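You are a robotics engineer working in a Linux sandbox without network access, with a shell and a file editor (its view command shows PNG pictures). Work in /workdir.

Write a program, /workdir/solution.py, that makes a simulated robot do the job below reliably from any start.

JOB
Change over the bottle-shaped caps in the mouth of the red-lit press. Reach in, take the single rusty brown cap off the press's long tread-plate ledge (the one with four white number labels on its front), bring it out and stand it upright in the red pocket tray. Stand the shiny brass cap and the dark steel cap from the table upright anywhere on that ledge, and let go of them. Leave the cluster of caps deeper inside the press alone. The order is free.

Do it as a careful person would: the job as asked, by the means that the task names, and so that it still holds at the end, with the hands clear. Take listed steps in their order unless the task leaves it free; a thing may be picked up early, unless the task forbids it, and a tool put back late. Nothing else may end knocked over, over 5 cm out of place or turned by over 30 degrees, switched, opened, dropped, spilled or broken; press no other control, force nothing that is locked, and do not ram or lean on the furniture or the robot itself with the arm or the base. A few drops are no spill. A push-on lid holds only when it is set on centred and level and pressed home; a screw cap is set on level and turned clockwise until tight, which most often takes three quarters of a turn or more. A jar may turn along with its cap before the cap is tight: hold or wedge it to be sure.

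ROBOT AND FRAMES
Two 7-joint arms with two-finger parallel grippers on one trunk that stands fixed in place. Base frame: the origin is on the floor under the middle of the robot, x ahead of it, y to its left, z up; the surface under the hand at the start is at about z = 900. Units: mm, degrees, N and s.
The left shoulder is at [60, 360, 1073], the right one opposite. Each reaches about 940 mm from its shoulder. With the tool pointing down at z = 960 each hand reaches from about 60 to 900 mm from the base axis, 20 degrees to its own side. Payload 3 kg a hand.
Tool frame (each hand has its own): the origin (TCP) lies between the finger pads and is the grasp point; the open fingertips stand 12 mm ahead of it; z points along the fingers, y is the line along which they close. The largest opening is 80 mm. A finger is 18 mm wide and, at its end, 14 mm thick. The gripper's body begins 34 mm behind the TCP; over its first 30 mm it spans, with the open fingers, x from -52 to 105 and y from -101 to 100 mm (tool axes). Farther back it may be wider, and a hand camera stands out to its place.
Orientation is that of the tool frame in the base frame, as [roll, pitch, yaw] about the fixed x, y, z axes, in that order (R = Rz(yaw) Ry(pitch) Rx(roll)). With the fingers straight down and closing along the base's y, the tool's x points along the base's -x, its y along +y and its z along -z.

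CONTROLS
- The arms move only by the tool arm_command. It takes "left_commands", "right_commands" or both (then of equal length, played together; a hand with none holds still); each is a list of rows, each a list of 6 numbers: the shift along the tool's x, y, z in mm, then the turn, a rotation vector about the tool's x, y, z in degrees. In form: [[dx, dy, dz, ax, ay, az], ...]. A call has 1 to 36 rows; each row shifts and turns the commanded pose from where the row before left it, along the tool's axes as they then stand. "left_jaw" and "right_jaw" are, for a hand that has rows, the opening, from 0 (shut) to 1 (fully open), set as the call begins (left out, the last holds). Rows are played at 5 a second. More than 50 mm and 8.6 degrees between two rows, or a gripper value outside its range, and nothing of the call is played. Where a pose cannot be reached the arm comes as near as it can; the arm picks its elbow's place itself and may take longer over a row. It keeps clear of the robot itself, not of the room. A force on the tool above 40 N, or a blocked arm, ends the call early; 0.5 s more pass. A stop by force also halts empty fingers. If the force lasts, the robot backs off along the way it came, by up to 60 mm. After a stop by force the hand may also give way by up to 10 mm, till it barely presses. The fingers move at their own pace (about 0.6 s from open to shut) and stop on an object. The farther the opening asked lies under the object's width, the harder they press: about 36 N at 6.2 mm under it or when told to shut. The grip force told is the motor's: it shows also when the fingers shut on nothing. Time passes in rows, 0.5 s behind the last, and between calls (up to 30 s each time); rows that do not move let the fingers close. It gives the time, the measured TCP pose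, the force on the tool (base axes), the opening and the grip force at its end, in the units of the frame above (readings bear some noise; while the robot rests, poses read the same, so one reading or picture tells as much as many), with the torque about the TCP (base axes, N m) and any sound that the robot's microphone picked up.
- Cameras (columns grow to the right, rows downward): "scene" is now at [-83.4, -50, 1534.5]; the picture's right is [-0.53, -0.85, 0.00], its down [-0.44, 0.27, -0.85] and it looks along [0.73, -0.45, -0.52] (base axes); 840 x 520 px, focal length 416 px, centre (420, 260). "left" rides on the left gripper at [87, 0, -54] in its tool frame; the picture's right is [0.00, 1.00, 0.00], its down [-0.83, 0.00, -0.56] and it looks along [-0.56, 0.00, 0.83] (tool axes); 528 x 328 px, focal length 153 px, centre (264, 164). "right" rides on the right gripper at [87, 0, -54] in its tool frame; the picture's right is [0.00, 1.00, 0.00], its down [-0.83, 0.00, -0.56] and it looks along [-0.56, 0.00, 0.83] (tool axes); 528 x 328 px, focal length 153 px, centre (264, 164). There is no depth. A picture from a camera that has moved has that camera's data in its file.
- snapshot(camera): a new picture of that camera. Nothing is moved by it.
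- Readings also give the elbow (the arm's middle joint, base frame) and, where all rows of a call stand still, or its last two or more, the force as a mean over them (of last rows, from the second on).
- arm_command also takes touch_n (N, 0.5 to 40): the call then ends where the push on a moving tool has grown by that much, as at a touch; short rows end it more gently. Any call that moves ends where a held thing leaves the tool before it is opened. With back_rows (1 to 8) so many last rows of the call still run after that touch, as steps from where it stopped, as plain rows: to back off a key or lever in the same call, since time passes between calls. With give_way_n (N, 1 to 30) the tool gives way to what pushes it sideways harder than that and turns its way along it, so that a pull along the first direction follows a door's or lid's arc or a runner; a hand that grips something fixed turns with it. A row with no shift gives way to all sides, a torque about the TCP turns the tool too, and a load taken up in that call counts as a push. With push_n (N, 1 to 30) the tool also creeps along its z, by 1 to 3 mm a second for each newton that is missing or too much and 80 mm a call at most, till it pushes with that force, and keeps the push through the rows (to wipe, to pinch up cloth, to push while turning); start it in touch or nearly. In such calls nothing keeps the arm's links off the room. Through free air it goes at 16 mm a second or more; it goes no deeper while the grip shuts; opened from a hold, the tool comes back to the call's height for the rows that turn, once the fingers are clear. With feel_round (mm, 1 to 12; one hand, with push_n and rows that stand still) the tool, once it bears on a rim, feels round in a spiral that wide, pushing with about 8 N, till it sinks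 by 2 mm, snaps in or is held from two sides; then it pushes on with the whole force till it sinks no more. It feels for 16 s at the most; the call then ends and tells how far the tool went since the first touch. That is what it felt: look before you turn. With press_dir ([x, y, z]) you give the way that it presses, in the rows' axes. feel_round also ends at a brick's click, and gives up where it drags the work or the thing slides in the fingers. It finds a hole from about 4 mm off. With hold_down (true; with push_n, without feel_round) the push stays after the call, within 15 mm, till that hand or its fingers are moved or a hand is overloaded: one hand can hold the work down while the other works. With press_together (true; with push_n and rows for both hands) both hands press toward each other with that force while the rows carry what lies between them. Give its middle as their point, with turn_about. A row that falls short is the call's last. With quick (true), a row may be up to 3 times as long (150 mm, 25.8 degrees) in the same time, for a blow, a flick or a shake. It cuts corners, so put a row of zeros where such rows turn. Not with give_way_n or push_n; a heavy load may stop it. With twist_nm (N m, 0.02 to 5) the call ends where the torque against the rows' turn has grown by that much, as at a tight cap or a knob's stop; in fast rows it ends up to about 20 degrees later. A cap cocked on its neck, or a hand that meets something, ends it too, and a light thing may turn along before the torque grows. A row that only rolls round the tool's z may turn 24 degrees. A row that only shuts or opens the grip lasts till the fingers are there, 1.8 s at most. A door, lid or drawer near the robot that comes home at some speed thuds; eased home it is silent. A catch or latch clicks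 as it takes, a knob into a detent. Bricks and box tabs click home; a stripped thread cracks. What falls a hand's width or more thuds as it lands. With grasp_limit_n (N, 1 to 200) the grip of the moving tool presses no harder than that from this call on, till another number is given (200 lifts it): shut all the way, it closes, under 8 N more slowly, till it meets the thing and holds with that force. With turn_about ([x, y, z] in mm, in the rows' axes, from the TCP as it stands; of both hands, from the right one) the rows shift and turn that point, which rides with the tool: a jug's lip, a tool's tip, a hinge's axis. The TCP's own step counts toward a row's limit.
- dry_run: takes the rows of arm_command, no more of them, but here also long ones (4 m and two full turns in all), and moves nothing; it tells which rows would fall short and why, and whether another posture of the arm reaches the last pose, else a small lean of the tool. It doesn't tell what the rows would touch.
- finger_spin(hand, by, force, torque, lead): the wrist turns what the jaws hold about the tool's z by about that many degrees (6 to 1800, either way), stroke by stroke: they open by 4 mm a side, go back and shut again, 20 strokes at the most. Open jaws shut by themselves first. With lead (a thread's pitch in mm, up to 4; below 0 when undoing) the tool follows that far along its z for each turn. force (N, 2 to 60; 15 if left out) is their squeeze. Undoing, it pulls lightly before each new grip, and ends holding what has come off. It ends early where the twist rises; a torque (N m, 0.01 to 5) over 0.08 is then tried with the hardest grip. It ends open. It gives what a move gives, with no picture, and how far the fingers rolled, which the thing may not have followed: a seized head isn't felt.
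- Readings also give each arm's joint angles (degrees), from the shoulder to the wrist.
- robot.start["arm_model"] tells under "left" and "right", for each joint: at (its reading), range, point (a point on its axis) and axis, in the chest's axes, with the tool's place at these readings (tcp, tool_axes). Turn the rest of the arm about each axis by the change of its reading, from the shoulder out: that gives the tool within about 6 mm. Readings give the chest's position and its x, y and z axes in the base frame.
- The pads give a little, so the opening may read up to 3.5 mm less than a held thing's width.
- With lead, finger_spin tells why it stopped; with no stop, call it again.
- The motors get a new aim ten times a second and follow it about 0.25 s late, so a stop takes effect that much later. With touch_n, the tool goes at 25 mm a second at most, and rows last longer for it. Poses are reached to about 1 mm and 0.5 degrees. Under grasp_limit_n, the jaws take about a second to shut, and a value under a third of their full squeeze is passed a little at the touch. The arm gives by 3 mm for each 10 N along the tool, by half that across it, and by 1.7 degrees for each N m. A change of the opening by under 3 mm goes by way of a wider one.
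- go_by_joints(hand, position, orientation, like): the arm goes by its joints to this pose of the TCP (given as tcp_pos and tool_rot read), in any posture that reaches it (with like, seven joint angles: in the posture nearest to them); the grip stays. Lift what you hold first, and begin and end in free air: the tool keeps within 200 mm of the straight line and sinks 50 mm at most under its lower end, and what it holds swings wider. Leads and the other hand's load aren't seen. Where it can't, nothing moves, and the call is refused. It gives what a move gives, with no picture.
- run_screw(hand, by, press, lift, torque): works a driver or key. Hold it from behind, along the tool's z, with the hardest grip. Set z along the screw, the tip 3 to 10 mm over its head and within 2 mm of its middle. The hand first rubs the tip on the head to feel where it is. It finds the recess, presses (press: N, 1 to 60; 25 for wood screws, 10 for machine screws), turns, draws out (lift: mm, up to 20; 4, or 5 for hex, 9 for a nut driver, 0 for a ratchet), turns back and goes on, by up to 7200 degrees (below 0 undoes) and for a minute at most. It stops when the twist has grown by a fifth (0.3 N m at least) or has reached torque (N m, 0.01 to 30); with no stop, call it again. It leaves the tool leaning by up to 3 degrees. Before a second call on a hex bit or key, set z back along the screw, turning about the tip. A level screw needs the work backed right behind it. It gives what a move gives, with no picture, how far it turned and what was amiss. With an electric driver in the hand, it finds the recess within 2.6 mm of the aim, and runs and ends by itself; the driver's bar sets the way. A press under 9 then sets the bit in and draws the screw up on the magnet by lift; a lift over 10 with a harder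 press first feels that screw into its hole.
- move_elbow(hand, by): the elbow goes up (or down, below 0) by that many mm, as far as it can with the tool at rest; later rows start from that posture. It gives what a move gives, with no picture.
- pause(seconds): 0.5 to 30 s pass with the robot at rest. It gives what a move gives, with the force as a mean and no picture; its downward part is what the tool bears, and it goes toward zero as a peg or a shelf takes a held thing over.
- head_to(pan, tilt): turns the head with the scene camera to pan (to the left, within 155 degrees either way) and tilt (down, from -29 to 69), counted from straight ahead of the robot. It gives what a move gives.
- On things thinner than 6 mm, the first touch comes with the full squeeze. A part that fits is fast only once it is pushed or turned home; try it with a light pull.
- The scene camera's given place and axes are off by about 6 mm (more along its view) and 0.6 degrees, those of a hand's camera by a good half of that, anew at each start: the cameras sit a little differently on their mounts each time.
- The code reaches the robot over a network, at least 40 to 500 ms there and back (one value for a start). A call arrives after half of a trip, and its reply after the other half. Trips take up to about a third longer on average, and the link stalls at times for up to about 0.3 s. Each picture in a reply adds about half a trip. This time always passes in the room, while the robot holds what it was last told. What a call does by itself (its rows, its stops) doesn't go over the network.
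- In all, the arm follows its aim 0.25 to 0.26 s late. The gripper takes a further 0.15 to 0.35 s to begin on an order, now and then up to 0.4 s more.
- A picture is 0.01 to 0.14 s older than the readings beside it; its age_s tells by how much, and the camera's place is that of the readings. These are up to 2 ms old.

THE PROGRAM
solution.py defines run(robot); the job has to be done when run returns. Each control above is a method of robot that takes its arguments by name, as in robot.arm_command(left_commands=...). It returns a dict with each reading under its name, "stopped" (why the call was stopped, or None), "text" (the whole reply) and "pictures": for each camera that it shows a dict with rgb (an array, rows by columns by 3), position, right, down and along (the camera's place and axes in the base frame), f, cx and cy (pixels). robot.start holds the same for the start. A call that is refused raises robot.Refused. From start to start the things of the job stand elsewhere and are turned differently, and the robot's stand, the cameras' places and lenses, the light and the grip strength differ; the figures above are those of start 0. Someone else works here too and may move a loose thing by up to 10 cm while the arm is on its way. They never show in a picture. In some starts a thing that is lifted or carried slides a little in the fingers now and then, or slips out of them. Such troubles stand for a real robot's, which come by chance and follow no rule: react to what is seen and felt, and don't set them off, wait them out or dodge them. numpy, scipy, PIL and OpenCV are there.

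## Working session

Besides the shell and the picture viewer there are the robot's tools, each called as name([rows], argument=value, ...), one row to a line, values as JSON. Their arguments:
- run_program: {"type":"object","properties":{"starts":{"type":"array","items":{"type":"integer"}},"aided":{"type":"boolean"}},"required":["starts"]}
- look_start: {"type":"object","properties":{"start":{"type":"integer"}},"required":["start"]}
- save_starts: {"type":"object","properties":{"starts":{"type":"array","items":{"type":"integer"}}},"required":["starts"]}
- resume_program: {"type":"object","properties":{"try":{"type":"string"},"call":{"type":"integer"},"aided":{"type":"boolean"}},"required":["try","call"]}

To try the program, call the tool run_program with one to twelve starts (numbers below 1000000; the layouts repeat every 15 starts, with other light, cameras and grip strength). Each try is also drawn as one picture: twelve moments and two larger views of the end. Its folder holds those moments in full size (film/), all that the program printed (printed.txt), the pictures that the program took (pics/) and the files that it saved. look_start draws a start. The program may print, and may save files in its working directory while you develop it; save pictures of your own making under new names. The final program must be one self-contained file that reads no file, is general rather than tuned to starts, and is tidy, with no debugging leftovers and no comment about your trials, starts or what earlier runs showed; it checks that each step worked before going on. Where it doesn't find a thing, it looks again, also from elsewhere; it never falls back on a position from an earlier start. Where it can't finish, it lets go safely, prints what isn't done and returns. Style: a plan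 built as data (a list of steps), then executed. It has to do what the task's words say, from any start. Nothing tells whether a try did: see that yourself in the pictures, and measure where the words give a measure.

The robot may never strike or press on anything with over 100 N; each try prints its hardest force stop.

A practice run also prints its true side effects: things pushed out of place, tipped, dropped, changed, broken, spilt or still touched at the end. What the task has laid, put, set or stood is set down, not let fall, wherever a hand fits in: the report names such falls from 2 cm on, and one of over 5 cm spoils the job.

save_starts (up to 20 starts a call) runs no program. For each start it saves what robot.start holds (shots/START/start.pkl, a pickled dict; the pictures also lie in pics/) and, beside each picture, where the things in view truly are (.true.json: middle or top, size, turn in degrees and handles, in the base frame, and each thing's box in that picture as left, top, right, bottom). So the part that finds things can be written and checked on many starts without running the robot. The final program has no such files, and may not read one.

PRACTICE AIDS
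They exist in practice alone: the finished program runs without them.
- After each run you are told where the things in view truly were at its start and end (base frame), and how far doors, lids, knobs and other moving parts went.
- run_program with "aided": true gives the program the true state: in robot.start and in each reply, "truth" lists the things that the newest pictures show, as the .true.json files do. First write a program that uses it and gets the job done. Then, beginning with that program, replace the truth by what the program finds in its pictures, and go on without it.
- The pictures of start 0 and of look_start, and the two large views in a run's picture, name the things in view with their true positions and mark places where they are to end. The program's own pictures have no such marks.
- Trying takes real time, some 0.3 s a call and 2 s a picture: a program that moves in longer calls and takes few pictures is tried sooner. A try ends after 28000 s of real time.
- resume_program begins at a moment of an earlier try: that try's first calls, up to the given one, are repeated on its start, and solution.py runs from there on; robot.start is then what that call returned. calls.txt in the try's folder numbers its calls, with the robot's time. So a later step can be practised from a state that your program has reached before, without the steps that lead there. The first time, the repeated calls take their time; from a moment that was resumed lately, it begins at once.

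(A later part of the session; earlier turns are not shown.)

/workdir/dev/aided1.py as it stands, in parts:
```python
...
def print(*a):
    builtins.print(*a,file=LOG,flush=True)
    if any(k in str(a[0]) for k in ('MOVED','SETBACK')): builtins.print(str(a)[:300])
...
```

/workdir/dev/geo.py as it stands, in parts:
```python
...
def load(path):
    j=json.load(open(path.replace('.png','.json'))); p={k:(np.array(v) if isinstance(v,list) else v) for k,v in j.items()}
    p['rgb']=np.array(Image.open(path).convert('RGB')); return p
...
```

run_program(starts=[157,141,145,165,144,131,152,147,112,163,167,168], aided=true)

```text
start 157: the program ran to its end; ended at 288 s after 168 calls; force stops 0; side effects: none; picture: runs/023_start157/film.png
truly, at the start (base frame, mm): rusty cap middle [872.0, -483.0, 1205.0], turned -59.0 degrees; pocket tray middle [289.0, -480.0, 915.0], turned -90.0 degrees; brass master cap middle [290.0, -297.0, 939.0], turned 167.0 degrees; tread plate ledge top [855.0, -150.0, 1166.0], turned -90.0 degrees; stock steel cap middle [321.0, 18.0, 939.0], turned 143.0 degrees; right start button middle [485.0, -405.0, 962.0], slid to -0.0 (shut 0.0, open 4.0)
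truly, at the end (base frame, mm): rusty cap middle [322.0, -542.0, 945.0], turned 178.0 degrees; pocket tray middle [289.0, -480.0, 915.0], turned -90.0 degrees; brass master cap middle [828.0, -199.0, 1205.0], turned 131.0 degrees; tread plate ledge top [855.0, -150.0, 1166.0], turned -90.0 degrees; stock steel cap middle [828.0, -349.0, 1205.0], turned 146.0 degrees; right start button middle [485.0, -405.0, 962.0], slid to -0.0 (shut 0.0, open 4.0); scouring sponge middle [488.0, -259.0, 916.0]; pocket tray middle [487.0, -610.0, 915.0], turned -93.0 degrees
truly, parts that move: right start button slides from 0 (shut) to 4 (open) mm: -0 at the start, -0 to -0 on the way, -0 at the end; gauge plunger slides from 0 (shut) to 32 (open) mm: -0 at the start, -0 to -0 on the way, -0 at the end; parts scale tare button slides from 0 (shut) to 2 (open) mm: -0 at the start, -0 to -0 on the way, -0 at the end; right pin carriage slides from 0 (shut) to 485 (open) mm: 215 at the start, 215 to 215 on the way, 215 at the end; right press ram slides from 0 (shut) to 92 (open) mm: 0.1 at the start, 0.1 to 0.1 on the way, 0.1 at the end; left start button slides from 0 (shut) to 4 (open) mm: -0 at the start, -0 to -0 on the way, -0 at the end
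stand the steel cap on the ledge: the fingers are empty
stand the brass cap on the ledge: the fingers are empty
stand the brass cap on the ledge: the cap slid in the fingers
All three caps stand in their places.
cpu 42 clock 288.2

start 141: the program ran to its end; ended at 413 s after 192 calls; force stops 0; side effects: none; picture: runs/023_start141/film.png
truly, at the start (base frame, mm): rusty cap middle [905.0, 313.0, 1205.0], turned -112.0 degrees; pocket tray middle [316.0, 320.0, 915.0], turned -90.0 degrees; brass master cap middle [298.0, 488.0, 939.0], turned 33.0 degrees; tread plate ledge top [905.0, 650.0, 1166.0], turned -90.0 degrees; stock steel cap middle [339.0, 584.0, 939.0], turned -177.0 degrees; breaker box door middle [587.0, -722.0, 1102.0], turned to 0.0 degrees (shut 0.0, open 115.0); wash pan middle [515.0, -350.0, 948.0], turned -90.0 degrees; right start button middle [535.0, 395.0, 962.0], slid to -0.0 (shut 0.0, open 4.0); scouring sponge middle [496.0, 540.0, 916.0]
truly, at the end (base frame, mm): rusty cap middle [347.0, 256.0, 945.0], turned 43.0 degrees; pocket tray middle [316.0, 320.0, 915.0], turned -90.0 degrees; brass master cap middle [878.0, 251.0, 1205.0], turned 148.0 degrees; tread plate ledge top [905.0, 650.0, 1166.0], turned -90.0 degrees; stock steel cap middle [876.0, 651.0, 1205.0], turned -92.0 degrees; right start button middle [535.0, 395.0, 962.0], slid to -0.0 (shut 0.0, open 4.0); scouring sponge middle [496.0, 540.0, 916.0]; pocket tray middle [514.0, 190.0, 915.0], turned -93.0 degrees
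truly, parts that move: breaker box door turns from 0 (shut) to 115 (open) degrees: 0 at the start, 0 to 0 on the way, 0 at the end; right start button slides from 0 (shut) to 4 (open) mm: -0 at the start, -0 to -0 on the way, -0 at the end; gauge plunger slides from 0 (shut) to 32 (open) mm: -0 at the start, -0 to -0 on the way, -0 at the end; parts scale tare button slides from 0 (shut) to 2 (open) mm: -0 at the start, -0 to -0 on the way, -0 at the end; right pin carriage slides from 0 (shut) to 485 (open) mm: 215 at the start, 215 to 215 on the way, 215 at the end; right press ram slides from 0 (shut) to 92 (open) mm: 0.1 at the start, 0.1 to 0.1 on the way, 0.1 at the end; left start button slides from 0 (shut) to 4 (open) mm: -0 at the start, -0 to -0 on the way, -0 at the end; left pin carriage slides from 0 (shut) to 485 (open) mm: 0 at the start, 0 to 0 on the way, 0 at the end
stand the steel cap on the ledge: the fingers are empty
stand the steel cap on the ledge: the fingers are empty
All three caps stand in their places.
cpu 45 clock 413.1

start 145: the program ran to its end; ended at 397 s after 223 calls; force stops 0; side effects: none; picture: runs/023_start145/film.png
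truly, at the start (base frame, mm): rusty cap middle [835.0, -330.0, 1205.0], turned -90.0 degrees; pocket tray middle [279.0, -330.0, 915.0], turned -90.0 degrees; brass master cap middle [267.0, -120.0, 939.0], turned -131.0 degrees; tread plate ledge top [855.0, 0.0, 1166.0], turned -90.0 degrees; stock steel cap middle [311.0, 36.0, 939.0], turned 28.0 degrees
truly, at the end (base frame, mm): rusty cap middle [309.0, -392.0, 945.0], turned 119.0 degrees; pocket tray middle [279.0, -330.0, 915.0], turned -90.0 degrees; brass master cap middle [830.0, -248.0, 1205.0], turned -134.0 degrees; tread plate ledge top [855.0, 0.0, 1166.0], turned -90.0 degrees; stock steel cap middle [821.0, 54.0, 1205.0], turned -93.0 degrees; right start button middle [485.0, -255.0, 962.0], slid to -0.0 (shut 0.0, open 4.0); pocket tray middle [477.0, -460.0, 915.0], turned -93.0 degrees; scouring sponge middle [459.0, -110.0, 916.0]
truly, parts that move: right start button slides from 0 (shut) to 4 (open) mm: -0 at the start, -0 to -0 on the way, -0 at the end; parts scale tare button slides from 0 (shut) to 2 (open) mm: -0 at the start, -0 to -0 on the way, -0 at the end; right pin carriage slides from 0 (shut) to 485 (open) mm: 215 at the start, 215 to 215 on the way, 215 at the end; left start button slides from 0 (shut) to 4 (open) mm: -0 at the start, -0 to -0 on the way, -0 at the end; left pin carriage slides from 0 (shut) to 485 (open) mm: 0 at the start, 0 to 0 on the way, 0 at the end
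stand the steel cap on the ledge: the fingers are empty
stand the steel cap on the ledge: the fingers are empty
stand the steel cap on the ledge: the cap did not come to rest where it should
stand the steel cap on the ledge: the fingers are empty
stand the brass cap on the ledge: the fingers are empty
All three caps stand in their places.
cpu 58 clock 396.6

start 165: the program ran to its end; ended at 566 s after 284 calls; force stops 0; side effects: none; picture: runs/023_start165/film.png
truly, at the start (base frame, mm): rusty cap middle [953.0, -471.0, 1205.0], turned -89.0 degrees; pocket tray middle [415.0, -480.0, 915.0], turned -90.0 degrees; brass master cap middle [376.0, -324.0, 939.0], turned 42.0 degrees; tread plate ledge top [905.0, -150.0, 1166.0], turned -90.0 degrees; stock steel cap middle [418.0, -185.0, 939.0], turned 136.0 degrees
truly, at the end (base frame, mm): rusty cap middle [447.0, -543.0, 945.0], turned 81.0 degrees; pocket tray middle [415.0, -480.0, 915.0], turned -90.0 degrees; brass master cap middle [875.0, -201.0, 1205.0], turned 136.0 degrees; tread plate ledge top [905.0, -150.0, 1166.0], turned -90.0 degrees; stock steel cap middle [856.0, -350.0, 1205.0], turned -14.0 degrees; right start button middle [535.0, -405.0, 962.0], slid to -0.0 (shut 0.0, open 4.0); scouring sponge middle [591.0, -258.0, 916.0]; pocket tray middle [613.0, -610.0, 915.0], turned -93.0 degrees
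truly, parts that move: right start button slides from 0 (shut) to 4 (open) mm: -0 at the start, -0 to -0 on the way, -0 at the end; gauge plunger slides from 0 (shut) to 32 (open) mm: -0 at the start, -0 to -0 on the way, -0 at the end; parts scale tare button slides from 0 (shut) to 2 (open) mm: -0 at the start, -0 to -0 on the way, -0 at the end; right pin carriage slides from 0 (shut) to 485 (open) mm: 215 at the start, 215 to 215 on the way, 215 at the end; right press ram slides from 0 (shut) to 92 (open) mm: 0.1 at the start, 0.1 to 0.1 on the way, 0.1 at the end; left start button slides from 0 (shut) to 4 (open) mm: -0 at the start, -0 to -0 on the way, -0 at the end
stand the rusty cap in the tray: stopped in row 16 (right hand): the held thing left the tool; the commanded pose is now the measured one
stand the rusty cap in the tray: the fingers are empty
stand the rusty cap in the tray: the fingers are empty
stand the rusty cap in the tray: the fingers are empty
stand the steel cap on the ledge: the fingers are empty
stand the steel cap on the ledge: the fingers are empty
stand the steel cap on the ledge: the fingers are empty
All three caps stand in their places.
cpu 74 clock 565.8

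start 144: the program ran to its end; ended at 190 s after 104 calls; force stops 0; side effects: none; picture: runs/023_start144/film.png
truly, at the start (base frame, mm): rusty cap middle [868.0, -413.0, 1205.0], turned 13.0 degrees; pocket tray middle [338.0, -424.0, 915.0], turned 65.0 degrees; brass master cap middle [342.0, -233.0, 939.0], turned -124.0 degrees; tread plate ledge top [855.0, -100.0, 1166.0], turned -90.0 degrees; stock steel cap middle [360.0, -116.0, 939.0], turned -139.0 degrees
truly, at the end (base frame, mm): rusty cap middle [340.0, -495.0, 945.0], turned -134.0 degrees; pocket tray middle [338.0, -424.0, 915.0], turned 65.0 degrees; brass master cap middle [825.0, -200.0, 1205.0], turned -54.0 degrees; tread plate ledge top [855.0, -100.0, 1166.0], turned -90.0 degrees; stock steel cap middle [826.0, -350.0, 1205.0], turned -106.0 degrees; right start button middle [485.0, -355.0, 962.0], slid to -0.0 (shut 0.0, open 4.0); scouring sponge middle [531.0, -210.0, 916.0]; pocket tray middle [549.0, -560.0, 915.0], turned -93.0 degrees
truly, parts that move: right start button slides from 0 (shut) to 4 (open) mm: -0 at the start, -0 to -0 on the way, -0 at the end; gauge plunger slides from 0 (shut) to 32 (open) mm: -0 at the start, -0 to -0 on the way, -0 at the end; parts scale tare button slides from 0 (shut) to 2 (open) mm: -0 at the start, -0 to -0 on the way, -0 at the end; right pin carriage slides from 0 (shut) to 485 (open) mm: 215 at the start, 215 to 215 on the way, 215 at the end; right press ram slides from 0 (shut) to 92 (open) mm: 0.1 at the start, 0.1 to 0.1 on the way, 0.1 at the end; left start button slides from 0 (shut) to 4 (open) mm: -0 at the start, -0 to -0 on the way, -0 at the end; inner right press ram slides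 from 0 (shut) to 92 (open) mm: 0.1 at the start, 0.1 to 0.1 on the way, 0.1 at the end
All three caps stand in their places.
cpu 29 clock 190.4

start 131: the program ran to its end; ended at 581 s after 273 calls; force stops 0; side effects: none; picture: runs/023_start131/film.png
truly, at the start (base frame, mm): rusty cap middle [912.0, -269.0, 1205.0], turned 47.0 degrees; pocket tray middle [282.0, -280.0, 915.0], turned -90.0 degrees; brass master cap middle [278.0, -72.0, 939.0], turned -82.0 degrees; tread plate ledge top [905.0, 50.0, 1166.0], turned -90.0 degrees; stock steel cap middle [302.0, 102.0, 939.0], turned 37.0 degrees
truly, at the end (base frame, mm): rusty cap middle [315.0, -343.0, 945.0], turned -108.0 degrees; pocket tray middle [282.0, -280.0, 915.0], turned -90.0 degrees; brass master cap middle [874.0, -21.0, 1205.0], turned 168.0 degrees; tread plate ledge top [905.0, 50.0, 1166.0], turned -90.0 degrees; stock steel cap middle [873.0, -197.0, 1205.0], turned -22.0 degrees; right start button middle [535.0, -205.0, 962.0], slid to -0.0 (shut 0.0, open 4.0); pocket tray middle [480.0, -410.0, 915.0], turned -93.0 degrees; gauge plunger middle [295.0, -690.0, 1152.0], slid to -0.0 (shut 0.0, open 32.0); scouring sponge middle [462.0, -60.0, 916.0]
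truly, parts that move: gauge plunger slides from 0 (shut) to 32 (open) mm: -0 at the start, -0 to -0 on the way, -0 at the end; right start button slides from 0 (shut) to 4 (open) mm: -0 at the start, -0 to -0 on the way, -0 at the end; right pin carriage slides from 0 (shut) to 485 (open) mm: 215 at the start, 215 to 215 on the way, 215 at the end; parts scale tare button slides from 0 (shut) to 2 (open) mm: -0 at the start, -0 to -0 on the way, -0 at the end; left start button slides from 0 (shut) to 4 (open) mm: -0 at the start, -0 to -0 on the way, -0 at the end
stand the steel cap on the ledge: the fingers are empty
stand the brass cap on the ledge: the fingers are empty
stand the brass cap on the ledge: the fingers are empty
stand the brass cap on the ledge: the fingers are empty
All three caps stand in their places.
cpu 66 clock 580.9

start 152: the program ran to its end; ended at 710 s after 335 calls; force stops 0; side effects: cap stock was dropped, not set down; stock steel cap was let fall 6 cm into its place; picture: runs/023_start152/film.png
truly, at the start (base frame, mm): rusty cap middle [817.0, -343.0, 1205.0], turned -140.0 degrees; pocket tray middle [252.0, -330.0, 915.0], turned -90.0 degrees; brass master cap middle [268.0, -116.0, 939.0], turned 3.0 degrees; tread plate ledge top [855.0, 0.0, 1166.0], turned -90.0 degrees; stock steel cap middle [288.0, 16.0, 939.0], turned 164.0 degrees
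truly, at the end (base frame, mm): rusty cap middle [286.0, -391.0, 945.0], turned -97.0 degrees; pocket tray middle [252.0, -330.0, 915.0], turned -90.0 degrees; brass master cap middle [826.0, -75.0, 1205.0], turned -19.0 degrees; tread plate ledge top [855.0, 0.0, 1166.0], turned -90.0 degrees; stock steel cap middle [824.0, -251.0, 1205.0], turned 3.0 degrees; right start button middle [485.0, -255.0, 962.0], slid to -0.0 (shut 0.0, open 4.0); pocket tray middle [450.0, -460.0, 915.0], turned -93.0 degrees; scouring sponge middle [432.0, -110.0, 916.0]
truly, parts that move: right start button slides from 0 (shut) to 4 (open) mm: -0 at the start, -0 to -0 on the way, -0 at the end; parts scale tare button slides from 0 (shut) to 2 (open) mm: -0 at the start, -0 to -0 on the way, -0 at the end; right pin carriage slides from 0 (shut) to 485 (open) mm: 215 at the start, 215 to 215 on the way, 215 at the end; left start button slides from 0 (shut) to 4 (open) mm: -0 at the start, -0 to -0 on the way, -0 at the end; left pin carriage slides from 0 (shut) to 485 (open) mm: 0 at the start, 0 to 0 on the way, 0 at the end
stand the rusty cap in the tray: the fingers are empty
stand the steel cap on the ledge: the fingers are empty
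stand the brass cap on the ledge: the fingers are empty
stand the brass cap on the ledge: the fingers are empty
All three caps stand in their places.
cpu 78 clock 710.2

start 147: the program ran to its end; ended at 378 s after 179 calls; force stops 0; side effects: none; picture: runs/023_start147/film.png
truly, at the start (base frame, mm): rusty cap middle [879.0, -421.0, 1205.0], turned -102.0 degrees; pocket tray middle [377.0, -430.0, 915.0], turned -90.0 degrees; brass master cap middle [347.0, -255.0, 939.0], turned -112.0 degrees; tread plate ledge top [855.0, -100.0, 1166.0], turned -90.0 degrees; stock steel cap middle [406.0, -75.0, 939.0], turned 64.0 degrees; right start button middle [485.0, -355.0, 962.0], slid to -0.0 (shut 0.0, open 4.0); left start button middle [485.0, 155.0, 962.0], slid to -0.0 (shut 0.0, open 4.0)
truly, at the end (base frame, mm): rusty cap middle [411.0, -494.0, 945.0], turned -156.0 degrees; pocket tray middle [377.0, -430.0, 915.0], turned -90.0 degrees; brass master cap middle [826.0, -196.0, 1205.0], turned -32.0 degrees; tread plate ledge top [855.0, -100.0, 1166.0], turned -90.0 degrees; stock steel cap middle [828.0, -350.0, 1205.0], turned 100.0 degrees; right start button middle [485.0, -355.0, 962.0], slid to -0.0 (shut 0.0, open 4.0); scouring sponge middle [557.0, -210.0, 916.0]; pocket tray middle [568.0, -561.0, 915.0], turned -95.0 degrees
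truly, parts that move: right start button slides from 0 (shut) to 4 (open) mm: -0 at the start, -0 to -0 on the way, -0 at the end; left start button slides from 0 (shut) to 4 (open) mm: -0 at the start, -0 to -0 on the way, -0 at the end; parts scale tare button slides from 0 (shut) to 2 (open) mm: -0 at the start, -0 to -0 on the way, -0 at the end; right pin carriage slides from 0 (shut) to 485 (open) mm: 215 at the start, 215 to 215 on the way, 215 at the end; right press ram slides from 0 (shut) to 92 (open) mm: 0.1 at the start, 0.1 to 0.1 on the way, 0.1 at the end
stand the rusty cap in the tray: the fingers are empty
stand the rusty cap in the tray: the fingers are empty
All three caps stand in their places.
cpu 42 clock 377.3

start 112: the program ran to its end; ended at 463 s after 259 calls; force stops 0; side effects: none; picture: runs/023_start112/film.png
truly, at the start (base frame, mm): rusty cap middle [872.0, -483.0, 1205.0], turned -59.0 degrees; pocket tray middle [289.0, -480.0, 915.0], turned -90.0 degrees; brass master cap middle [290.0, -297.0, 939.0], turned 167.0 degrees; tread plate ledge top [855.0, -150.0, 1166.0], turned -90.0 degrees; stock steel cap middle [321.0, 18.0, 939.0], turned 143.0 degrees; left start button middle [485.0, 105.0, 962.0], slid to -0.0 (shut 0.0, open 4.0)
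truly, at the end (base frame, mm): rusty cap middle [321.0, -545.0, 945.0], turned 159.0 degrees; pocket tray middle [289.0, -480.0, 915.0], turned -90.0 degrees; brass master cap middle [827.0, -350.0, 1205.0], turned -108.0 degrees; tread plate ledge top [855.0, -150.0, 1166.0], turned -90.0 degrees; stock steel cap middle [824.0, -124.0, 1205.0], turned 52.0 degrees; right start button middle [485.0, -405.0, 962.0], slid to -0.0 (shut 0.0, open 4.0); scouring sponge middle [469.0, -260.0, 916.0]; pocket tray middle [487.0, -610.0, 915.0], turned -93.0 degrees
truly, parts that move: left start button slides from 0 (shut) to 4 (open) mm: -0 at the start, -0 to -0 on the way, -0 at the end; right start button slides from 0 (shut) to 4 (open) mm: -0 at the start, -0 to -0 on the way, -0 at the end; gauge plunger slides from 0 (shut) to 32 (open) mm: -0 at the start, -0 to -0 on the way, -0 at the end; parts scale tare button slides from 0 (shut) to 2 (open) mm: -0 at the start, -0 to -0 on the way, -0 at the end; right pin carriage slides from 0 (shut) to 485 (open) mm: 215 at the start, 215 to 215 on the way, 215 at the end; right press ram slides from 0 (shut) to 92 (open) mm: 0.1 at the start, 0.1 to 0.1 on the way, 0.1 at the end; left pin carriage slides from 0 (shut) to 485 (open) mm: 0 at the start, 0 to 0 on the way, 0 at the end
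stand the steel cap on the ledge: the fingers are empty
stand the steel cap on the ledge: the fingers are empty
stand the steel cap on the ledge: the fingers are empty
stand the steel cap on the ledge: the fingers are empty
stand the brass cap on the ledge: the fingers are empty
All three caps stand in their places.
cpu 64 clock 463.1

start 163: the program ran to its end; ended at 259 s after 144 calls; force stops 0; side effects: none; picture: runs/023_start163/film.png
truly, at the start (base frame, mm): rusty cap middle [867.0, -273.0, 1205.0], turned -105.0 degrees; pocket tray middle [325.0, -280.0, 915.0], turned -90.0 degrees; brass master cap middle [289.0, -107.0, 939.0], turned 159.0 degrees; tread plate ledge top [905.0, 50.0, 1166.0], turned -90.0 degrees; stock steel cap middle [335.0, 203.0, 939.0], turned -154.0 degrees
truly, at the end (base frame, mm): rusty cap middle [357.0, -344.0, 945.0], turned 111.0 degrees; pocket tray middle [325.0, -280.0, 915.0], turned -90.0 degrees; brass master cap middle [876.0, -49.0, 1205.0], turned -133.0 degrees; tread plate ledge top [905.0, 50.0, 1166.0], turned -90.0 degrees; stock steel cap middle [875.0, -198.0, 1205.0], turned -178.0 degrees; right start button middle [535.0, -205.0, 962.0], slid to -0.0 (shut 0.0, open 4.0); pocket tray middle [523.0, -410.0, 915.0], turned -93.0 degrees; gauge plunger middle [295.0, -690.0, 1152.0], slid to -0.0 (shut 0.0, open 32.0); scouring sponge middle [505.0, -60.0, 916.0]
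truly, parts that move: gauge plunger slides from 0 (shut) to 32 (open) mm: -0 at the start, -0 to -0 on the way, -0 at the end; right start button slides from 0 (shut) to 4 (open) mm: -0 at the start, -0 to -0 on the way, -0 at the end; parts scale tare button slides from 0 (shut) to 2 (open) mm: -0 at the start, -0 to -0 on the way, -0 at the end; right pin carriage slides from 0 (shut) to 485 (open) mm: 215 at the start, 215 to 215 on the way, 215 at the end; left start button slides from 0 (shut) to 4 (open) mm: -0 at the start, -0 to -0 on the way, -0 at the end
stand the steel cap on the ledge: the fingers are empty
stand the brass cap on the ledge: the fingers are empty
All three caps stand in their places.
cpu 34 clock 258.5

start 167: the program ran to its end; ended at 179 s after 103 calls; force stops 0; side effects: none; picture: runs/023_start167/film.png
truly, at the start (base frame, mm): rusty cap middle [817.0, -343.0, 1205.0], turned -140.0 degrees; pocket tray middle [252.0, -330.0, 915.0], turned -90.0 degrees; brass master cap middle [268.0, -116.0, 939.0], turned 3.0 degrees; tread plate ledge top [855.0, 0.0, 1166.0], turned -90.0 degrees; stock steel cap middle [288.0, 16.0, 939.0], turned 164.0 degrees
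truly, at the end (base frame, mm): rusty cap middle [282.0, -392.0, 945.0], turned 50.0 degrees; pocket tray middle [252.0, -330.0, 915.0], turned -90.0 degrees; brass master cap middle [824.0, -99.0, 1205.0], turned 43.0 degrees; tread plate ledge top [855.0, 0.0, 1166.0], turned -90.0 degrees; stock steel cap middle [824.0, -249.0, 1205.0], turned 174.0 degrees; right start button middle [485.0, -255.0, 962.0], slid to -0.0 (shut 0.0, open 4.0); pocket tray middle [450.0, -460.0, 915.0], turned -93.0 degrees; scouring sponge middle [432.0, -110.0, 916.0]
truly, parts that move: gauge plunger slides from 0 (shut) to 32 (open) mm: -0 at the start, -0 to -0 on the way, -0 at the end; right start button slides from 0 (shut) to 4 (open) mm: -0 at the start, -0 to -0 on the way, -0 at the end; parts scale tare button slides from 0 (shut) to 2 (open) mm: -0 at the start, -0 to -0 on the way, -0 at the end; right pin carriage slides from 0 (shut) to 485 (open) mm: 215 at the start, 215 to 215 on the way, 215 at the end; left start button slides from 0 (shut) to 4 (open) mm: -0 at the start, -0 to -0 on the way, -0 at the end
All three caps stand in their places.
cpu 29 clock 179.3

start 168: the program ran to its end; ended at 169 s after 101 calls; force stops 0; side effects: none; picture: runs/023_start168/film.png
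truly, at the start (base frame, mm): rusty cap middle [880.0, -410.0, 1205.0], turned -14.0 degrees; pocket tray middle [346.0, -430.0, 915.0], turned -90.0 degrees; brass master cap middle [311.0, -165.0, 939.0], turned -63.0 degrees; tread plate ledge top [855.0, -100.0, 1166.0], turned -90.0 degrees; stock steel cap middle [354.0, -22.0, 939.0], turned -49.0 degrees; left start button middle [485.0, 155.0, 962.0], slid to -0.0 (shut 0.0, open 4.0); right start button middle [485.0, -355.0, 962.0], slid to -0.0 (shut 0.0, open 4.0)
truly, at the end (base frame, mm): rusty cap middle [377.0, -492.0, 945.0], turned -139.0 degrees; pocket tray middle [346.0, -430.0, 915.0], turned -90.0 degrees; brass master cap middle [828.0, -198.0, 1205.0], turned -3.0 degrees; tread plate ledge top [855.0, -100.0, 1166.0], turned -90.0 degrees; stock steel cap middle [826.0, -348.0, 1205.0], turned -30.0 degrees; right start button middle [485.0, -355.0, 962.0], slid to -0.0 (shut 0.0, open 4.0); scouring sponge middle [526.0, -210.0, 916.0]; pocket tray middle [544.0, -560.0, 915.0], turned -93.0 degrees
truly, parts that move: left start button slides from 0 (shut) to 4 (open) mm: -0 at the start, -0 to -0 on the way, -0 at the end; right start button slides from 0 (shut) to 4 (open) mm: -0 at the start, -0 to -0 on the way, -0 at the end; gauge plunger slides from 0 (shut) to 32 (open) mm: -0 at the start, -0 to -0 on the way, -0 at the end; parts scale tare button slides from 0 (shut) to 2 (open) mm: -0 at the start, -0 to -0 on the way, -0 at the end; right pin carriage slides from 0 (shut) to 485 (open) mm: 215 at the start, 215 to 215 on the way, 215 at the end; right press ram slides from 0 (shut) to 92 (open) mm: 0.1 at the start, 0.1 to 0.1 on the way, 0.1 at the end
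All three caps stand in their places.
cpu 25 clock 169.4
```

```bash
cd /workdir/dev; cp -r src src_023; cat lg.py; python drops.py 023_start152 2>&1 | tail -20; grep -n "" /workdir/runs/023_start152/log.txt | wc -l
```

```text
import sys,pickle,numpy as np
d=sys.argv[1]; a=int(sys.argv[2]); b=int(sys.argv[3]); want=sys.argv[4] if len(sys.argv)>4 else ''
start,calls=pickle.load(open('/workdir/runs/'+d+'/calls.pkl','rb'))
for n,(name,kw,o,st) in enumerate(calls,1):
    if not a<=n<=b or name=='pause': continue
    st=[x.strip('_') for x in st if x not in('play','run','_run','carry_out','<genexpr>','<module>','swing','_go','_look','move_cap','_look_from','_put','_put_on_level')][:3]
    if o=='refused': print(n,'REFUSED',st); continue
    side=kw.get('hand') or kw.get('camera') or ('left' if 'left_commands' in kw else 'right')
    if name=='snapshot':
        T=[(t['name'][:5],[int(x) for x in t['centre']],t.get('tilt'),t.get('yaw')) for t in o.get('truth',[]) if t['name'] in('rusty cap','brass master cap','stock steel cap') and want in t['name'] and not (t['centre'][0]>1000 and t['centre'][2]<1100)]
        print(n,'SNAP','<'.join(st),*T if want else '')
    else: print(n,name[:3],'<'.join(st),[int(x) for x in o.get(side+'_tcp_pos',[])],o.get(side+'_grip_width',''),(o.get('stopped') or '')[:20])
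023_start152
  29 rusty tilt 0 mid [-5.  0.  3.] tooltilt 45 w 36.6 -> [slid@31 [-110.  -50.  326.] tilt 90] LOST 4.3s arm at ledge+ [-159. -343.   68.]
       landed at ledge+ [   6. -321.] z 918.0 tilt 90 yaw -86.0
  57 rusty tilt 90 mid [3. 0. 6.] tooltilt 48 w 36.5 -> released 27s z 921
  85 rusty tilt 90 mid [-8. -0.  4.] tooltilt 28 w 36.7 -> released 32s z 956
  114 stock tilt 0 mid [-6. -0.  3.] tooltilt 45 w 36.0 -> [slid@122 [-187.   17.  255.] tilt 90] LOST 16.5s arm at ledge+ [-159. -251.   71.]
       landed at ledge+ [-112. -267.] z 918.0 tilt 90 yaw -98.0
  143 stock tilt 90 mid [-15.  -0.   3.] tooltilt 8 w 36.6 -> released 24s z 920
  169 stock tilt 90 mid [-10.   0.   3.] tooltilt 12 w 36.4 -> released 28s z 949
  193 stock tilt 0 mid [-4. -0.  3.] tooltilt 45 w 35.6 -> released 26s z 1210
  215 brass tilt 0 mid [-4. -0.  4.] tooltilt 45 w 35.8 -> [slid@220 [-372.  109. -160.] tilt 90] LOST 10.1s go_ at ledge+ [-251.  -34.  -97.]
       landed at ledge+ [-642.  -83.] z 918.0 tilt 90 yaw -46.0
  261 brass tilt 90 mid [17. -0.  4.] tooltilt 8 w 36.5 -> released 26s z 921
  287 brass tilt 90 mid [-10.  -0.   7.] tooltilt 28 w 36.6 -> [slid@289 [ 40.  46. 123.] tilt 90] LOST 4.3s arm at ledge+ [-504.   42. -118.]
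       landed at ledge+ [-538.   -4.] z 918.0 tilt 90 yaw -78.0
  311 brass tilt 90 mid [-10.   0.   5.] tooltilt 28 w 36.6 -> released 27s z 1216
335
```

```bash
cd /workdir/dev; python lg.py 023_start152 85 190 steel | cut -c1-190
```

```text
85 arm set_jaw<grip<close_on_lying [420, 82, 917] 36.7 
86 arm glide<pick [421, 82, 961] 36.7 
87 arm glide<pick [466, 81, 1047] 36.7 
89 SNAP check_hold<pick ('stock', [288, 16, 939], 0, 164.0)
90 go_ go_by_joints<hover<put_in_tray [491, -122, 1049] 36.7 
91 go_ go_by_joints<hover<put_in_tray [439, -301, 1064] 36.7 
92 go_ go_by_joints<hover<put_in_tray [371, -392, 1042] 36.7 
94 SNAP check_hold<hover<put_in_tray ('stock', [288, 16, 939], 0, 164.0)
95 arm glide<hover<put_in_tray [283, -392, 995] 36.3 
97 SNAP check_hold<put_in_tray ('stock', [288, 16, 939], 0, 164.0)
98 arm glide<put_in_tray [283, -392, 995] 36.3 
99 arm creep<touch_down<put_in_tray [283, -391, 956] 36.3 stopped in row 23 (r
101 SNAP put_in_tray ('stock', [288, 16, 939], 0, 164.0)
102 arm set_jaw<release<put_in_tray [283, -391, 956] 79.9 
103 arm glide<release<put_in_tray [372, -392, 1013] 79.9 
105 SNAP release<put_in_tray ('stock', [288, 16, 939], 0, 164.0)
106 go_ go_by_joints<go_to_grasp<pick [334, -74, 1041] 79.9 
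107 go_ go_by_joints<go_to_grasp<pick [217, 28, 1026] 79.9 
109 SNAP pick ('stock', [288, 16, 939], 0, 164.0)
110 arm glide<close_on_standing<pick [287, 15, 944] 79.9 
112 SNAP close_on_standing<pick ('stock', [288, 16, 939], 0, 164.0)
113 arm glide<close_on_standing<pick [289, 17, 945] 79.9 
114 arm set_jaw<grip<close_on_standing [289, 17, 945] 36.0 
115 arm glide<pick [289, 15, 987] 36.0 
116 arm glide<pick [217, 27, 1055] 36.0 
118 SNAP check_hold<pick ('stock', [217, 28, 1049], 1, 166.0)
119 go_ go_by_joints<hover<put_on_ledge [696, -250, 1055] 35.6 
121 SNAP check_hold<hover<put_on_ledge ('stock', [696, -250, 1049], 0, 178.0)
122 arm glide<hover<put_on_ledge [695, -250, 1237] 30.2 stopped in row 9 (ri
123 arm glide<recover [696, -250, 1251] 30.2 
124 arm set_jaw<recover [696, -250, 1251] 80.2 
125 go_ go_by_joints<survey<search [730, -228, 1321] 80.2 
127 SNAP survey<search<locate ('stock', [743, -267, 918], 90, -98.0)
128 go_ go_by_joints<inspect<search [629, -256, 1106] 80.2 
129 go_ go_by_joints<inspect<search [668, -266, 1040] 80.2 
131 SNAP inspect<search<locate ('stock', [743, -267, 918], 90, -98.0)
132 go_ go_by_joints<inspect<search [648, -177, 990] 80.2 
133 go_ go_by_joints<inspect<search [663, -152, 976] 80.2 
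135 SNAP inspect<search<locate ('stock', [743, -267, 918], 90, -98.0)
136 go_ go_by_joints<go_to_grasp<pick [663, -187, 997] 80.2 
137 go_ go_by_joints<go_to_grasp<pick [715, -261, 1028] 80.2 
139 SNAP pick ('stock', [743, -267, 918], 90, -98.0)
140 arm set_jaw<close_on_lying<pick [714, -261, 1028] 53.9 
141 arm glide<close_on_lying<pick [721, -262, 964] 53.9 
142 arm creep<close_on_lying<pick [727, -263, 919] 53.9 
143 arm set_jaw<grip<close_on_lying [727, -263, 919] 36.6 
144 arm glide<pick [728, -263, 962] 36.6 
145 arm glide<pick [714, -262, 1057] 36.6 
147 SNAP check_hold<pick ('stock', [730, -264, 1055], 90, -99.0)
148 go_ go_by_joints<hover<put_on_table [548, 0, 1068] 36.3 
150 SNAP check_hold<hover<put_on_table ('stock', [564, -2, 1066], 90, -90.0)
151 arm glide<hover<put_on_table [561, 0, 972] 36.3 
152 arm creep<touch_down<put_on_table [561, 0, 919] 36.3 stopped in row 26 (r
153 arm set_jaw<release<put_on_table [561, 0, 919] 80.2 
154 arm glide<release<put_on_table [546, 2, 1028] 80.2 
155 go_ go_by_joints<inspect<locate [529, -1, 1035] 80.2 
156 go_ go_by_joints<inspect<locate [502, 0, 1039] 80.2 
158 SNAP inspect<locate ('stock', [577, 0, 918], 90, -90.0)
159 go_ go_by_joints<inspect<locate [440, 44, 976] 80.2 
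161 SNAP inspect<locate ('stock', [577, 0, 918], 90, -90.0)
162 go_ go_by_joints<go_to_grasp<pick [416, 23, 979] 80.2 
163 go_ go_by_joints<go_to_grasp<pick [606, 0, 1027] 80.2 
165 SNAP pick ('stock', [577, 0, 918], 90, -90.0)
166 arm set_jaw<close_on_lying<pick [605, 0, 1027] 53.9 
167 arm glide<close_on_lying<pick [595, 1, 963] 53.9 
168 arm creep<close_on_lying<pick [586, 0, 918] 53.9 
169 arm set_jaw<grip<close_on_lying [586, 1, 919] 36.4 
170 arm glide<pick [586, 1, 961] 36.4 
171 arm glide<pick [605, 1, 1055] 36.4 
173 SNAP check_hold<pick ('stock', [596, 1, 1054], 90, -88.0)
174 go_ go_by_joints<hover<put_on_table [482, 3, 1014] 36.4 
175 go_ go_by_joints<hover<put_on_table [389, 12, 1038] 36.4 
176 go_ go_by_joints<hover<put_on_table [389, 12, 1008] 36.4 
178 SNAP check_hold<hover<put_on_table ('stock', [388, 13, 999], 0, 3.0)
179 arm glide<hover<put_on_table [294, 36, 989] 36.4 
180 arm creep<touch_down<put_on_table [294, 37, 949] 36.4 stopped in row 23 (r
181 arm set_jaw<release<put_on_table [293, 37, 949] 80.0 
182 arm glide<release<put_on_table [388, 12, 979] 80.0 
184 SNAP release<put_on_table ('stock', [293, 37, 939], 0, 3.0)
185 go_ go_by_joints<go_to_grasp<pick [220, -2, 1118] 80.0 
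186 go_ go_by_joints<go_to_grasp<pick [222, 38, 1025] 80.0 
188 SNAP pick ('stock', [293, 37, 939], 0, 3.0)
189 arm glide<close_on_standing<pick [295, 38, 945] 80.0 
```

```bash
cd /workdir/dev; python lg.py 023_start152 190 335 steel | cut -c1-150 | grep -E "SNAP|creep|set_jaw|stopped" | head -70; grep -rl "let fall\|dropped" /workdir/runs/*/*.txt 2>/dev/null | head; ls /workdir/runs/023_start152
```

```text
191 SNAP close_on_standing<pick ('stock', [293, 37, 939], 0, 3.0)
193 arm set_jaw<grip<close_on_standing [293, 37, 944] 35.6 
197 SNAP check_hold<pick ('stock', [221, 39, 1049], 0, 4.0)
200 SNAP check_hold<hover<put_on_ledge ('stock', [695, -251, 1049], 0, 3.0)
202 arm creep<touch_down<put_on_ledge [824, -250, 1210] 35.6 stopped in row 24 (r
203 arm set_jaw<release<put_on_ledge [824, -250, 1210] 79.7 
206 SNAP release<put_on_ledge ('stock', [824, -251, 1205], 0, 3.0)
210 SNAP pick ('stock', [824, -251, 1205], 0, 3.0)
213 SNAP close_on_standing<pick ('stock', [824, -251, 1205], 0, 3.0)
215 arm set_jaw<grip<close_on_standing [268, -115, 944] 35.8 
219 SNAP check_hold<pick ('stock', [824, -251, 1205], 0, 3.0)
220 go_ go_by_joints<hover<put_on_ledge [604, -34, 1068] 30.2 stopped (right hand)
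221 arm set_jaw<recover [600, -31, 1071] 79.8 
224 SNAP survey<search<locate ('stock', [824, -251, 1205], 0, 3.0)
227 SNAP survey<search<locate ('stock', [824, -251, 1205], 0, 3.0)
232 SNAP survey<search<locate ('stock', [824, -251, 1205], 0, 3.0)
235 SNAP survey<search<locate ('stock', [824, -251, 1205], 0, 3.0)
238 SNAP survey<search<locate ('stock', [824, -251, 1205], 0, 3.0)
242 SNAP survey<search<locate ('stock', [824, -251, 1205], 0, 3.0)
245 SNAP inspect<search<locate ('stock', [824, -251, 1205], 0, 3.0)
253 SNAP inspect<search<locate ('stock', [824, -251, 1205], 0, 3.0)
257 SNAP pick ('stock', [824, -251, 1205], 0, 3.0)
258 arm set_jaw<close_on_lying<pick [235, -61, 1027] 53.7 
260 arm creep<close_on_lying<pick [225, -71, 920] 53.7 
261 arm set_jaw<grip<close_on_lying [225, -71, 919] 36.5 
265 SNAP check_hold<pick ('stock', [824, -251, 1205], 0, 3.0)
269 SNAP check_hold<hover<put_on_table ('stock', [824, -251, 1205], 0, 3.0)
271 arm creep<touch_down<put_on_table [279, 38, 921] 36.4 stopped in row 26 (r
272 arm set_jaw<release<put_on_table [279, 38, 921] 79.7 
276 SNAP inspect<locate ('stock', [824, -251, 1205], 0, 3.0)
279 SNAP inspect<locate ('stock', [824, -251, 1205], 0, 3.0)
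283 SNAP pick ('stock', [824, -251, 1205], 0, 3.0)
284 arm set_jaw<close_on_lying<pick [350, 41, 1017] 53.9 
286 arm creep<close_on_lying<pick [308, 41, 919] 53.9 
287 arm set_jaw<grip<close_on_lying [308, 41, 919] 36.6 
289 arm glide<pick [351, 41, 1047] 29.7 stopped in row 6 (ri
291 arm set_jaw<recover [351, 40, 1047] 79.9 
295 SNAP survey<search<locate ('stock', [824, -251, 1205], 0, 3.0)
299 SNAP inspect<search<locate ('stock', [824, -251, 1205], 0, 3.0)
303 SNAP inspect<search<locate ('stock', [824, -251, 1205], 0, 3.0)
307 SNAP pick ('stock', [824, -251, 1205], 0, 3.0)
308 arm set_jaw<close_on_lying<pick [371, 7, 1017] 54.3 
310 arm creep<close_on_lying<pick [327, 0, 917] 54.3 
311 arm set_jaw<grip<close_on_lying [328, 0, 918] 36.6 
315 SNAP check_hold<pick ('stock', [824, -251, 1205], 0, 3.0)
319 SNAP check_hold<hover<put_on_ledge ('stock', [824, -251, 1205], 0, 3.0)
321 arm creep<touch_down<put_on_ledge [825, -74, 1216] 36.6 stopped in row 24 (r
322 arm set_jaw<release<put_on_ledge [825, -75, 1216] 79.9 
325 SNAP release<put_on_ledge ('stock', [824, -251, 1205], 0, 3.0)
328 SNAP check_cap ('stock', [824, -251, 1205], 0, 3.0)
331 SNAP check_cap ('stock', [824, -251, 1205], 0, 3.0)
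334 SNAP check_cap ('stock', [824, -251, 1205], 0, 3.0)
calls.pkl
calls.txt
film
film.png
log.txt
pics
printed.txt
solution.py
```

```bash
cd /workdir/dev; python - <<'P'
import pickle,numpy as np
start,calls=pickle.load(open('/workdir/runs/023_start152/calls.pkl','rb'))
for n in (122,123,124,152,153,154,180,181,182,202,203,204):
    name,kw,o,st=calls[n-1]
    t=o['text']
    keep=[l for l in t.split('\n') if any(w in l for w in('stopped','sound','heard','clock','right_tcp_pos','right_wrist_force','right_grip','right_grasp','right_tool'))]
    print(n,name,' | '.join(keep)[:420])
    if n==122: print(np.round(kw['right_commands'],1)[:14].tolist())
    for x in o.get('truth',[]):
        if 'steel' in x['name']: print('    ',x['centre'],x.get('tilt'),x.get('yaw'))
P
cat /workdir/runs/023_start152/printed.txt | head; sed -n 120,124p /workdir/runs/023_start152/calls.txt | cut -c1-250
```

```text
122 arm_command clock: 256.8 | right_tcp_pos: [695.8, -250.6, 1237.0] | right_tool_rot: [-179.9, -45.2, -0.3] | right_wrist_force: [-0.6, 0.6, 0.1] | right_grip_width: 30.2 | right_grasp_force: 0.1 | heard: thud, thud | stopped in row 9 (right hand): the held thing left the tool; the commanded pose is now the measured one
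[[17.6, 0.0, -17.4, -0.0, 0.0, -0.0], [17.6, 0.0, -17.4, -0.0, 0.0, -0.0], [17.6, 0.0, -17.4, -0.0, 0.0, -0.0], [17.6, 0.0, -17.4, -0.0, 0.0, -0.0], [17.6, 0.0, -17.4, -0.0, 0.0, -0.0], [17.6, 0.0, -17.4, -0.0, 0.0, -0.0], [17.6, 0.0, -17.4, -0.0, 0.0, -0.0], [17.6, 0.0, -17.4, -0.0, 0.0, -0.0], [15.2, -0.1, 15.3, 0.0, 0.0, 0.0], [15.2, -0.1, 15.3, 0.0, 0.0, 0.0], [15.2, -0.1, 15.3, 0.0, 0.0, 0.0], [15.2, -0.1, 15.3, 0.0, 0.0, 0.0], [15.2, -0.1, 15.3, 0.0, 0.0, 0.0], [15.2, -0.1, 15.3, 0.0, 0.0, 0.0]]
     [743.0, -267.0, 918.0] 90 -98.0
123 arm_command clock: 258.3 | right_tcp_pos: [696.4, -250.3, 1251.1] | right_tool_rot: [-179.9, -45.0, -0.3] | right_wrist_force: [-0.1, 0.7, 0.6] | right_grip_width: 30.2 | right_grasp_force: 0.0
     [743.0, -267.0, 918.0] 90 -98.0
124 arm_command clock: 261.4 | right_tcp_pos: [696.4, -250.4, 1251.1] | right_tool_rot: [-179.9, -45.1, 0.2] | right_wrist_force: [-0.5, 0.5, 0.4] | right_grip_width: 80.2 | right_grasp_force: 0.0
     [743.0, -267.0, 918.0] 90 -98.0
152 arm_command clock: 321.2 | right_tcp_pos: [561.2, -0.0, 919.5] | right_tool_rot: [179.9, 7.5, -180.0] | right_wrist_force: [0.1, -0.4, -2.0] | right_grip_width: 36.3 | right_grasp_force: 40.8 | stopped in row 26 (right hand): the force on the tool changed by as much as was asked; the commanded pose now lies on the row's line, as far along as the tool got
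     [576.0, 0.0, 918.0] 90 -90.0
153 arm_command clock: 323.5 | right_tcp_pos: [561.3, 0.1, 919.5] | right_tool_rot: [179.9, 7.5, -180.0] | right_wrist_force: [0.3, -0.6, 0.4] | right_grip_width: 80.2 | right_grasp_force: 0.0
     [577.0, 0.0, 918.0] 90 -90.0
154 arm_command clock: 326.0 | right_tcp_pos: [546.8, 2.2, 1028.2] | right_tool_rot: [179.9, 7.5, -180.0] | right_wrist_force: [0.0, 0.0, 0.1] | right_grip_width: 80.2 | right_grasp_force: 0.1
     [577.0, 0.0, 918.0] 90 -90.0
180 arm_command clock: 387.8 | right_tcp_pos: [294.0, 37.2, 949.1] | right_tool_rot: [-179.5, -78.5, 164.4] | right_wrist_force: [-0.3, 0.5, -0.9] | right_grip_width: 36.4 | right_grasp_force: 41.9 | stopped in row 23 (right hand): the force on the tool changed by as much as was asked; the commanded pose now lies on the row's line, as far along as the tool got
     [293.0, 37.0, 939.0] 0 3.0
181 arm_command clock: 390.1 | right_tcp_pos: [293.9, 37.1, 949.1] | right_tool_rot: [-179.9, -78.5, 164.8] | right_wrist_force: [0.6, -0.1, -0.7] | right_grip_width: 80.0 | right_grasp_force: 0.1
     [293.0, 37.0, 939.0] 0 3.0
182 arm_command clock: 392.6 | right_tcp_pos: [388.6, 12.2, 979.8] | right_tool_rot: [-179.9, -78.5, 164.8] | right_wrist_force: [1.6, 0.5, 0.6] | right_grip_width: 80.0 | right_grasp_force: 0.1
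     [293.0, 37.0, 939.0] 0 3.0
202 arm_command clock: 436.7 | right_tcp_pos: [824.5, -250.8, 1210.3] | right_tool_rot: [180.0, -45.3, -0.2] | right_wrist_force: [0.4, 0.6, -1.2] | right_grip_width: 35.6 | right_grasp_force: 41.8 | stopped in row 24 (right hand): the force on the tool changed by as much as was asked; the commanded pose now lies on the row's line, as far along as the tool got
     [824.0, -251.0, 1205.0] 0 3.0
     [1190.0, -387.0, 1239.0] 0 145.0
     [1218.0, -356.0, 1239.0] 0 -72.0
     [1202.0, -426.0, 1239.0] 0 67.0
     [1230.0, -396.0, 1239.0] 0 -160.0
     [1258.0, -366.0, 1239.0] 0 57.0
203 arm_command clock: 439.3 | right_tcp_pos: [824.5, -250.8, 1210.4] | right_tool_rot: [180.0, -45.3, -0.2] | right_wrist_force: [0.3, 0.0, -0.2] | right_grip_width: 79.7 | right_grasp_force: 0.1
     [824.0, -251.0, 1205.0] 0 3.0
     [1190.0, -387.0, 1239.0] 0 145.0
     [1218.0, -356.0, 1239.0] 0 -72.0
     [1202.0, -426.0, 1239.0] 0 67.0
     [1230.0, -396.0, 1239.0] 0 -160.0
     [1258.0, -366.0, 1239.0] 0 57.0
204 arm_command clock: 441.8 | right_tcp_pos: [754.0, -248.5, 1289.1] | right_tool_rot: [179.9, -45.3, -0.2] | right_wrist_force: [0.3, -0.1, 0.1] | right_grip_width: 79.7 | right_grasp_force: 0.0
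     [824.0, -251.0, 1205.0] 0 3.0
stand the rusty cap in the tray: the fingers are empty
stand the steel cap on the ledge: the fingers are empty
stand the brass cap on the ledge: the fingers are empty
stand the brass cap on the ledge: the fingers are empty
All three caps stand in their places.
cpu 78 clock 710.2
120 253.5 s pause
121 253.9 s snapshot
122 256.8 s arm_command
123 258.3 s arm_command
124 261.4 s arm_command
```

View /workdir/runs/023_start152/film.png

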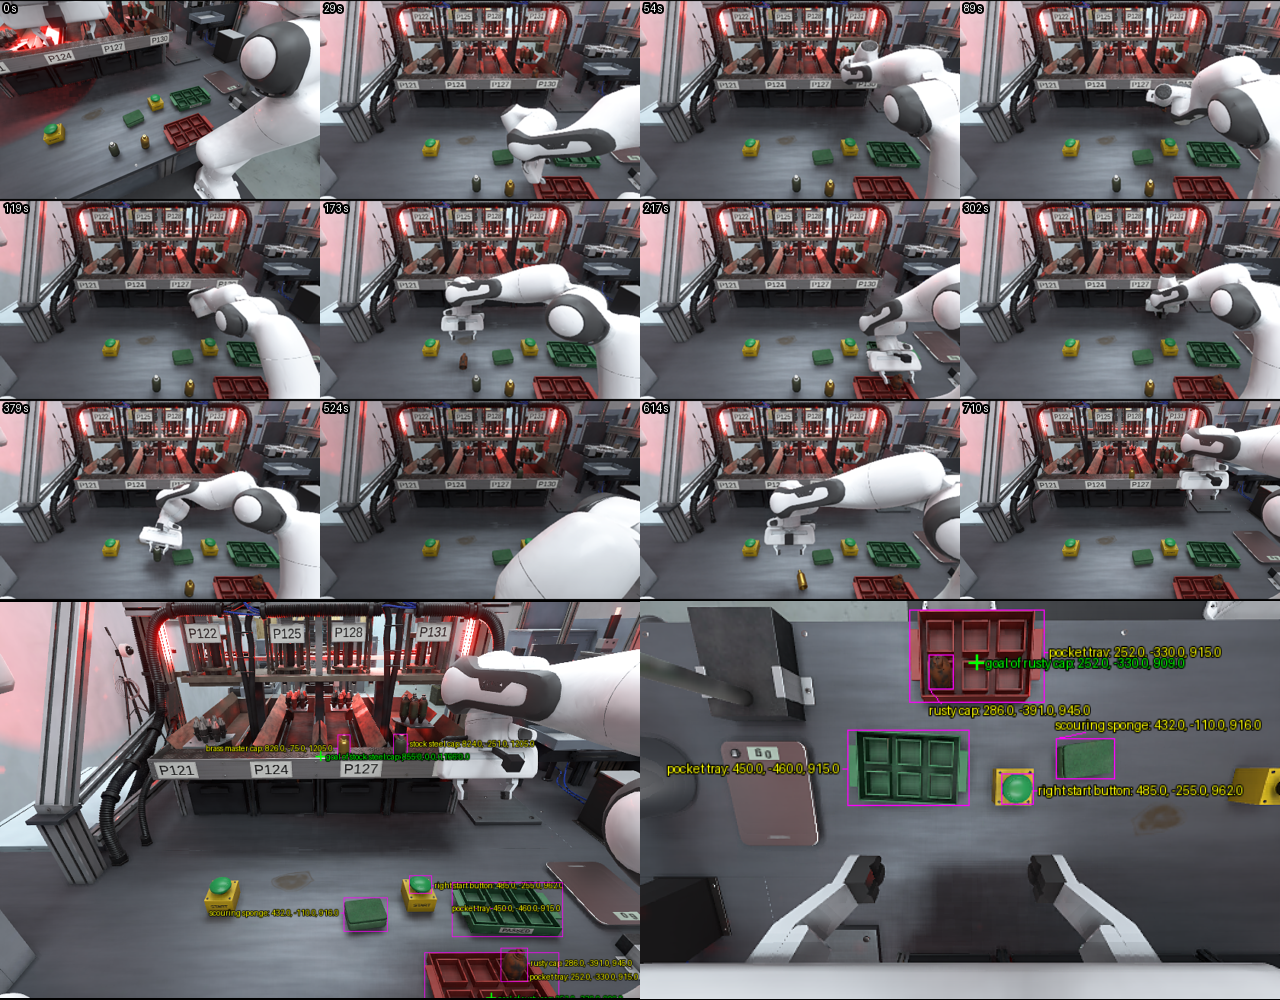

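```bash
cd /workdir; printf 'def run(robot):\n    robot.pause(seconds=1)\n' > solution.py
```

```text
(no output)
```

resume_program(try="023_start152", call=206, aided=true)

```text
start 152: the program ran to its end; ended at 446 s after 1 calls; force stops 0; side effects: cap stock was dropped, not set down; stock steel cap was let fall 6 cm into its place; picture: runs/024_start152/film.png
truly, at the start (base frame, mm): rusty cap middle [817.0, -343.0, 1205.0], turned -140.0 degrees; pocket tray middle [252.0, -330.0, 915.0], turned -90.0 degrees; brass master cap middle [268.0, -116.0, 939.0], turned 3.0 degrees; tread plate ledge top [855.0, 0.0, 1166.0], turned -90.0 degrees; stock steel cap middle [288.0, 16.0, 939.0], turned 164.0 degrees
truly, at the end (base frame, mm): rusty cap middle [286.0, -391.0, 945.0], turned -97.0 degrees; pocket tray middle [252.0, -330.0, 915.0], turned -90.0 degrees; brass master cap middle [268.0, -116.0, 939.0], turned 3.0 degrees; tread plate ledge top [855.0, 0.0, 1166.0], turned -90.0 degrees; stock steel cap middle [824.0, -251.0, 1205.0], turned 3.0 degrees; right start button middle [485.0, -255.0, 962.0], slid to -0.0 (shut 0.0, open 4.0); inner right reject bin middle [1016.0, -128.0, 967.0], turned -90.0 degrees
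truly, parts that move: right start button slides from 0 (shut) to 4 (open) mm: -0 at the start, -0 to -0 on the way, -0 at the end; parts scale tare button slides from 0 (shut) to 2 (open) mm: -0 at the start, -0 to -0 on the way, -0 at the end; right pin carriage slides from 0 (shut) to 485 (open) mm: 215 at the start, 215 to 215 on the way, 215 at the end; left start button slides from 0 (shut) to 4 (open) mm: -0 at the start, -0 to -0 on the way, -0 at the end
```

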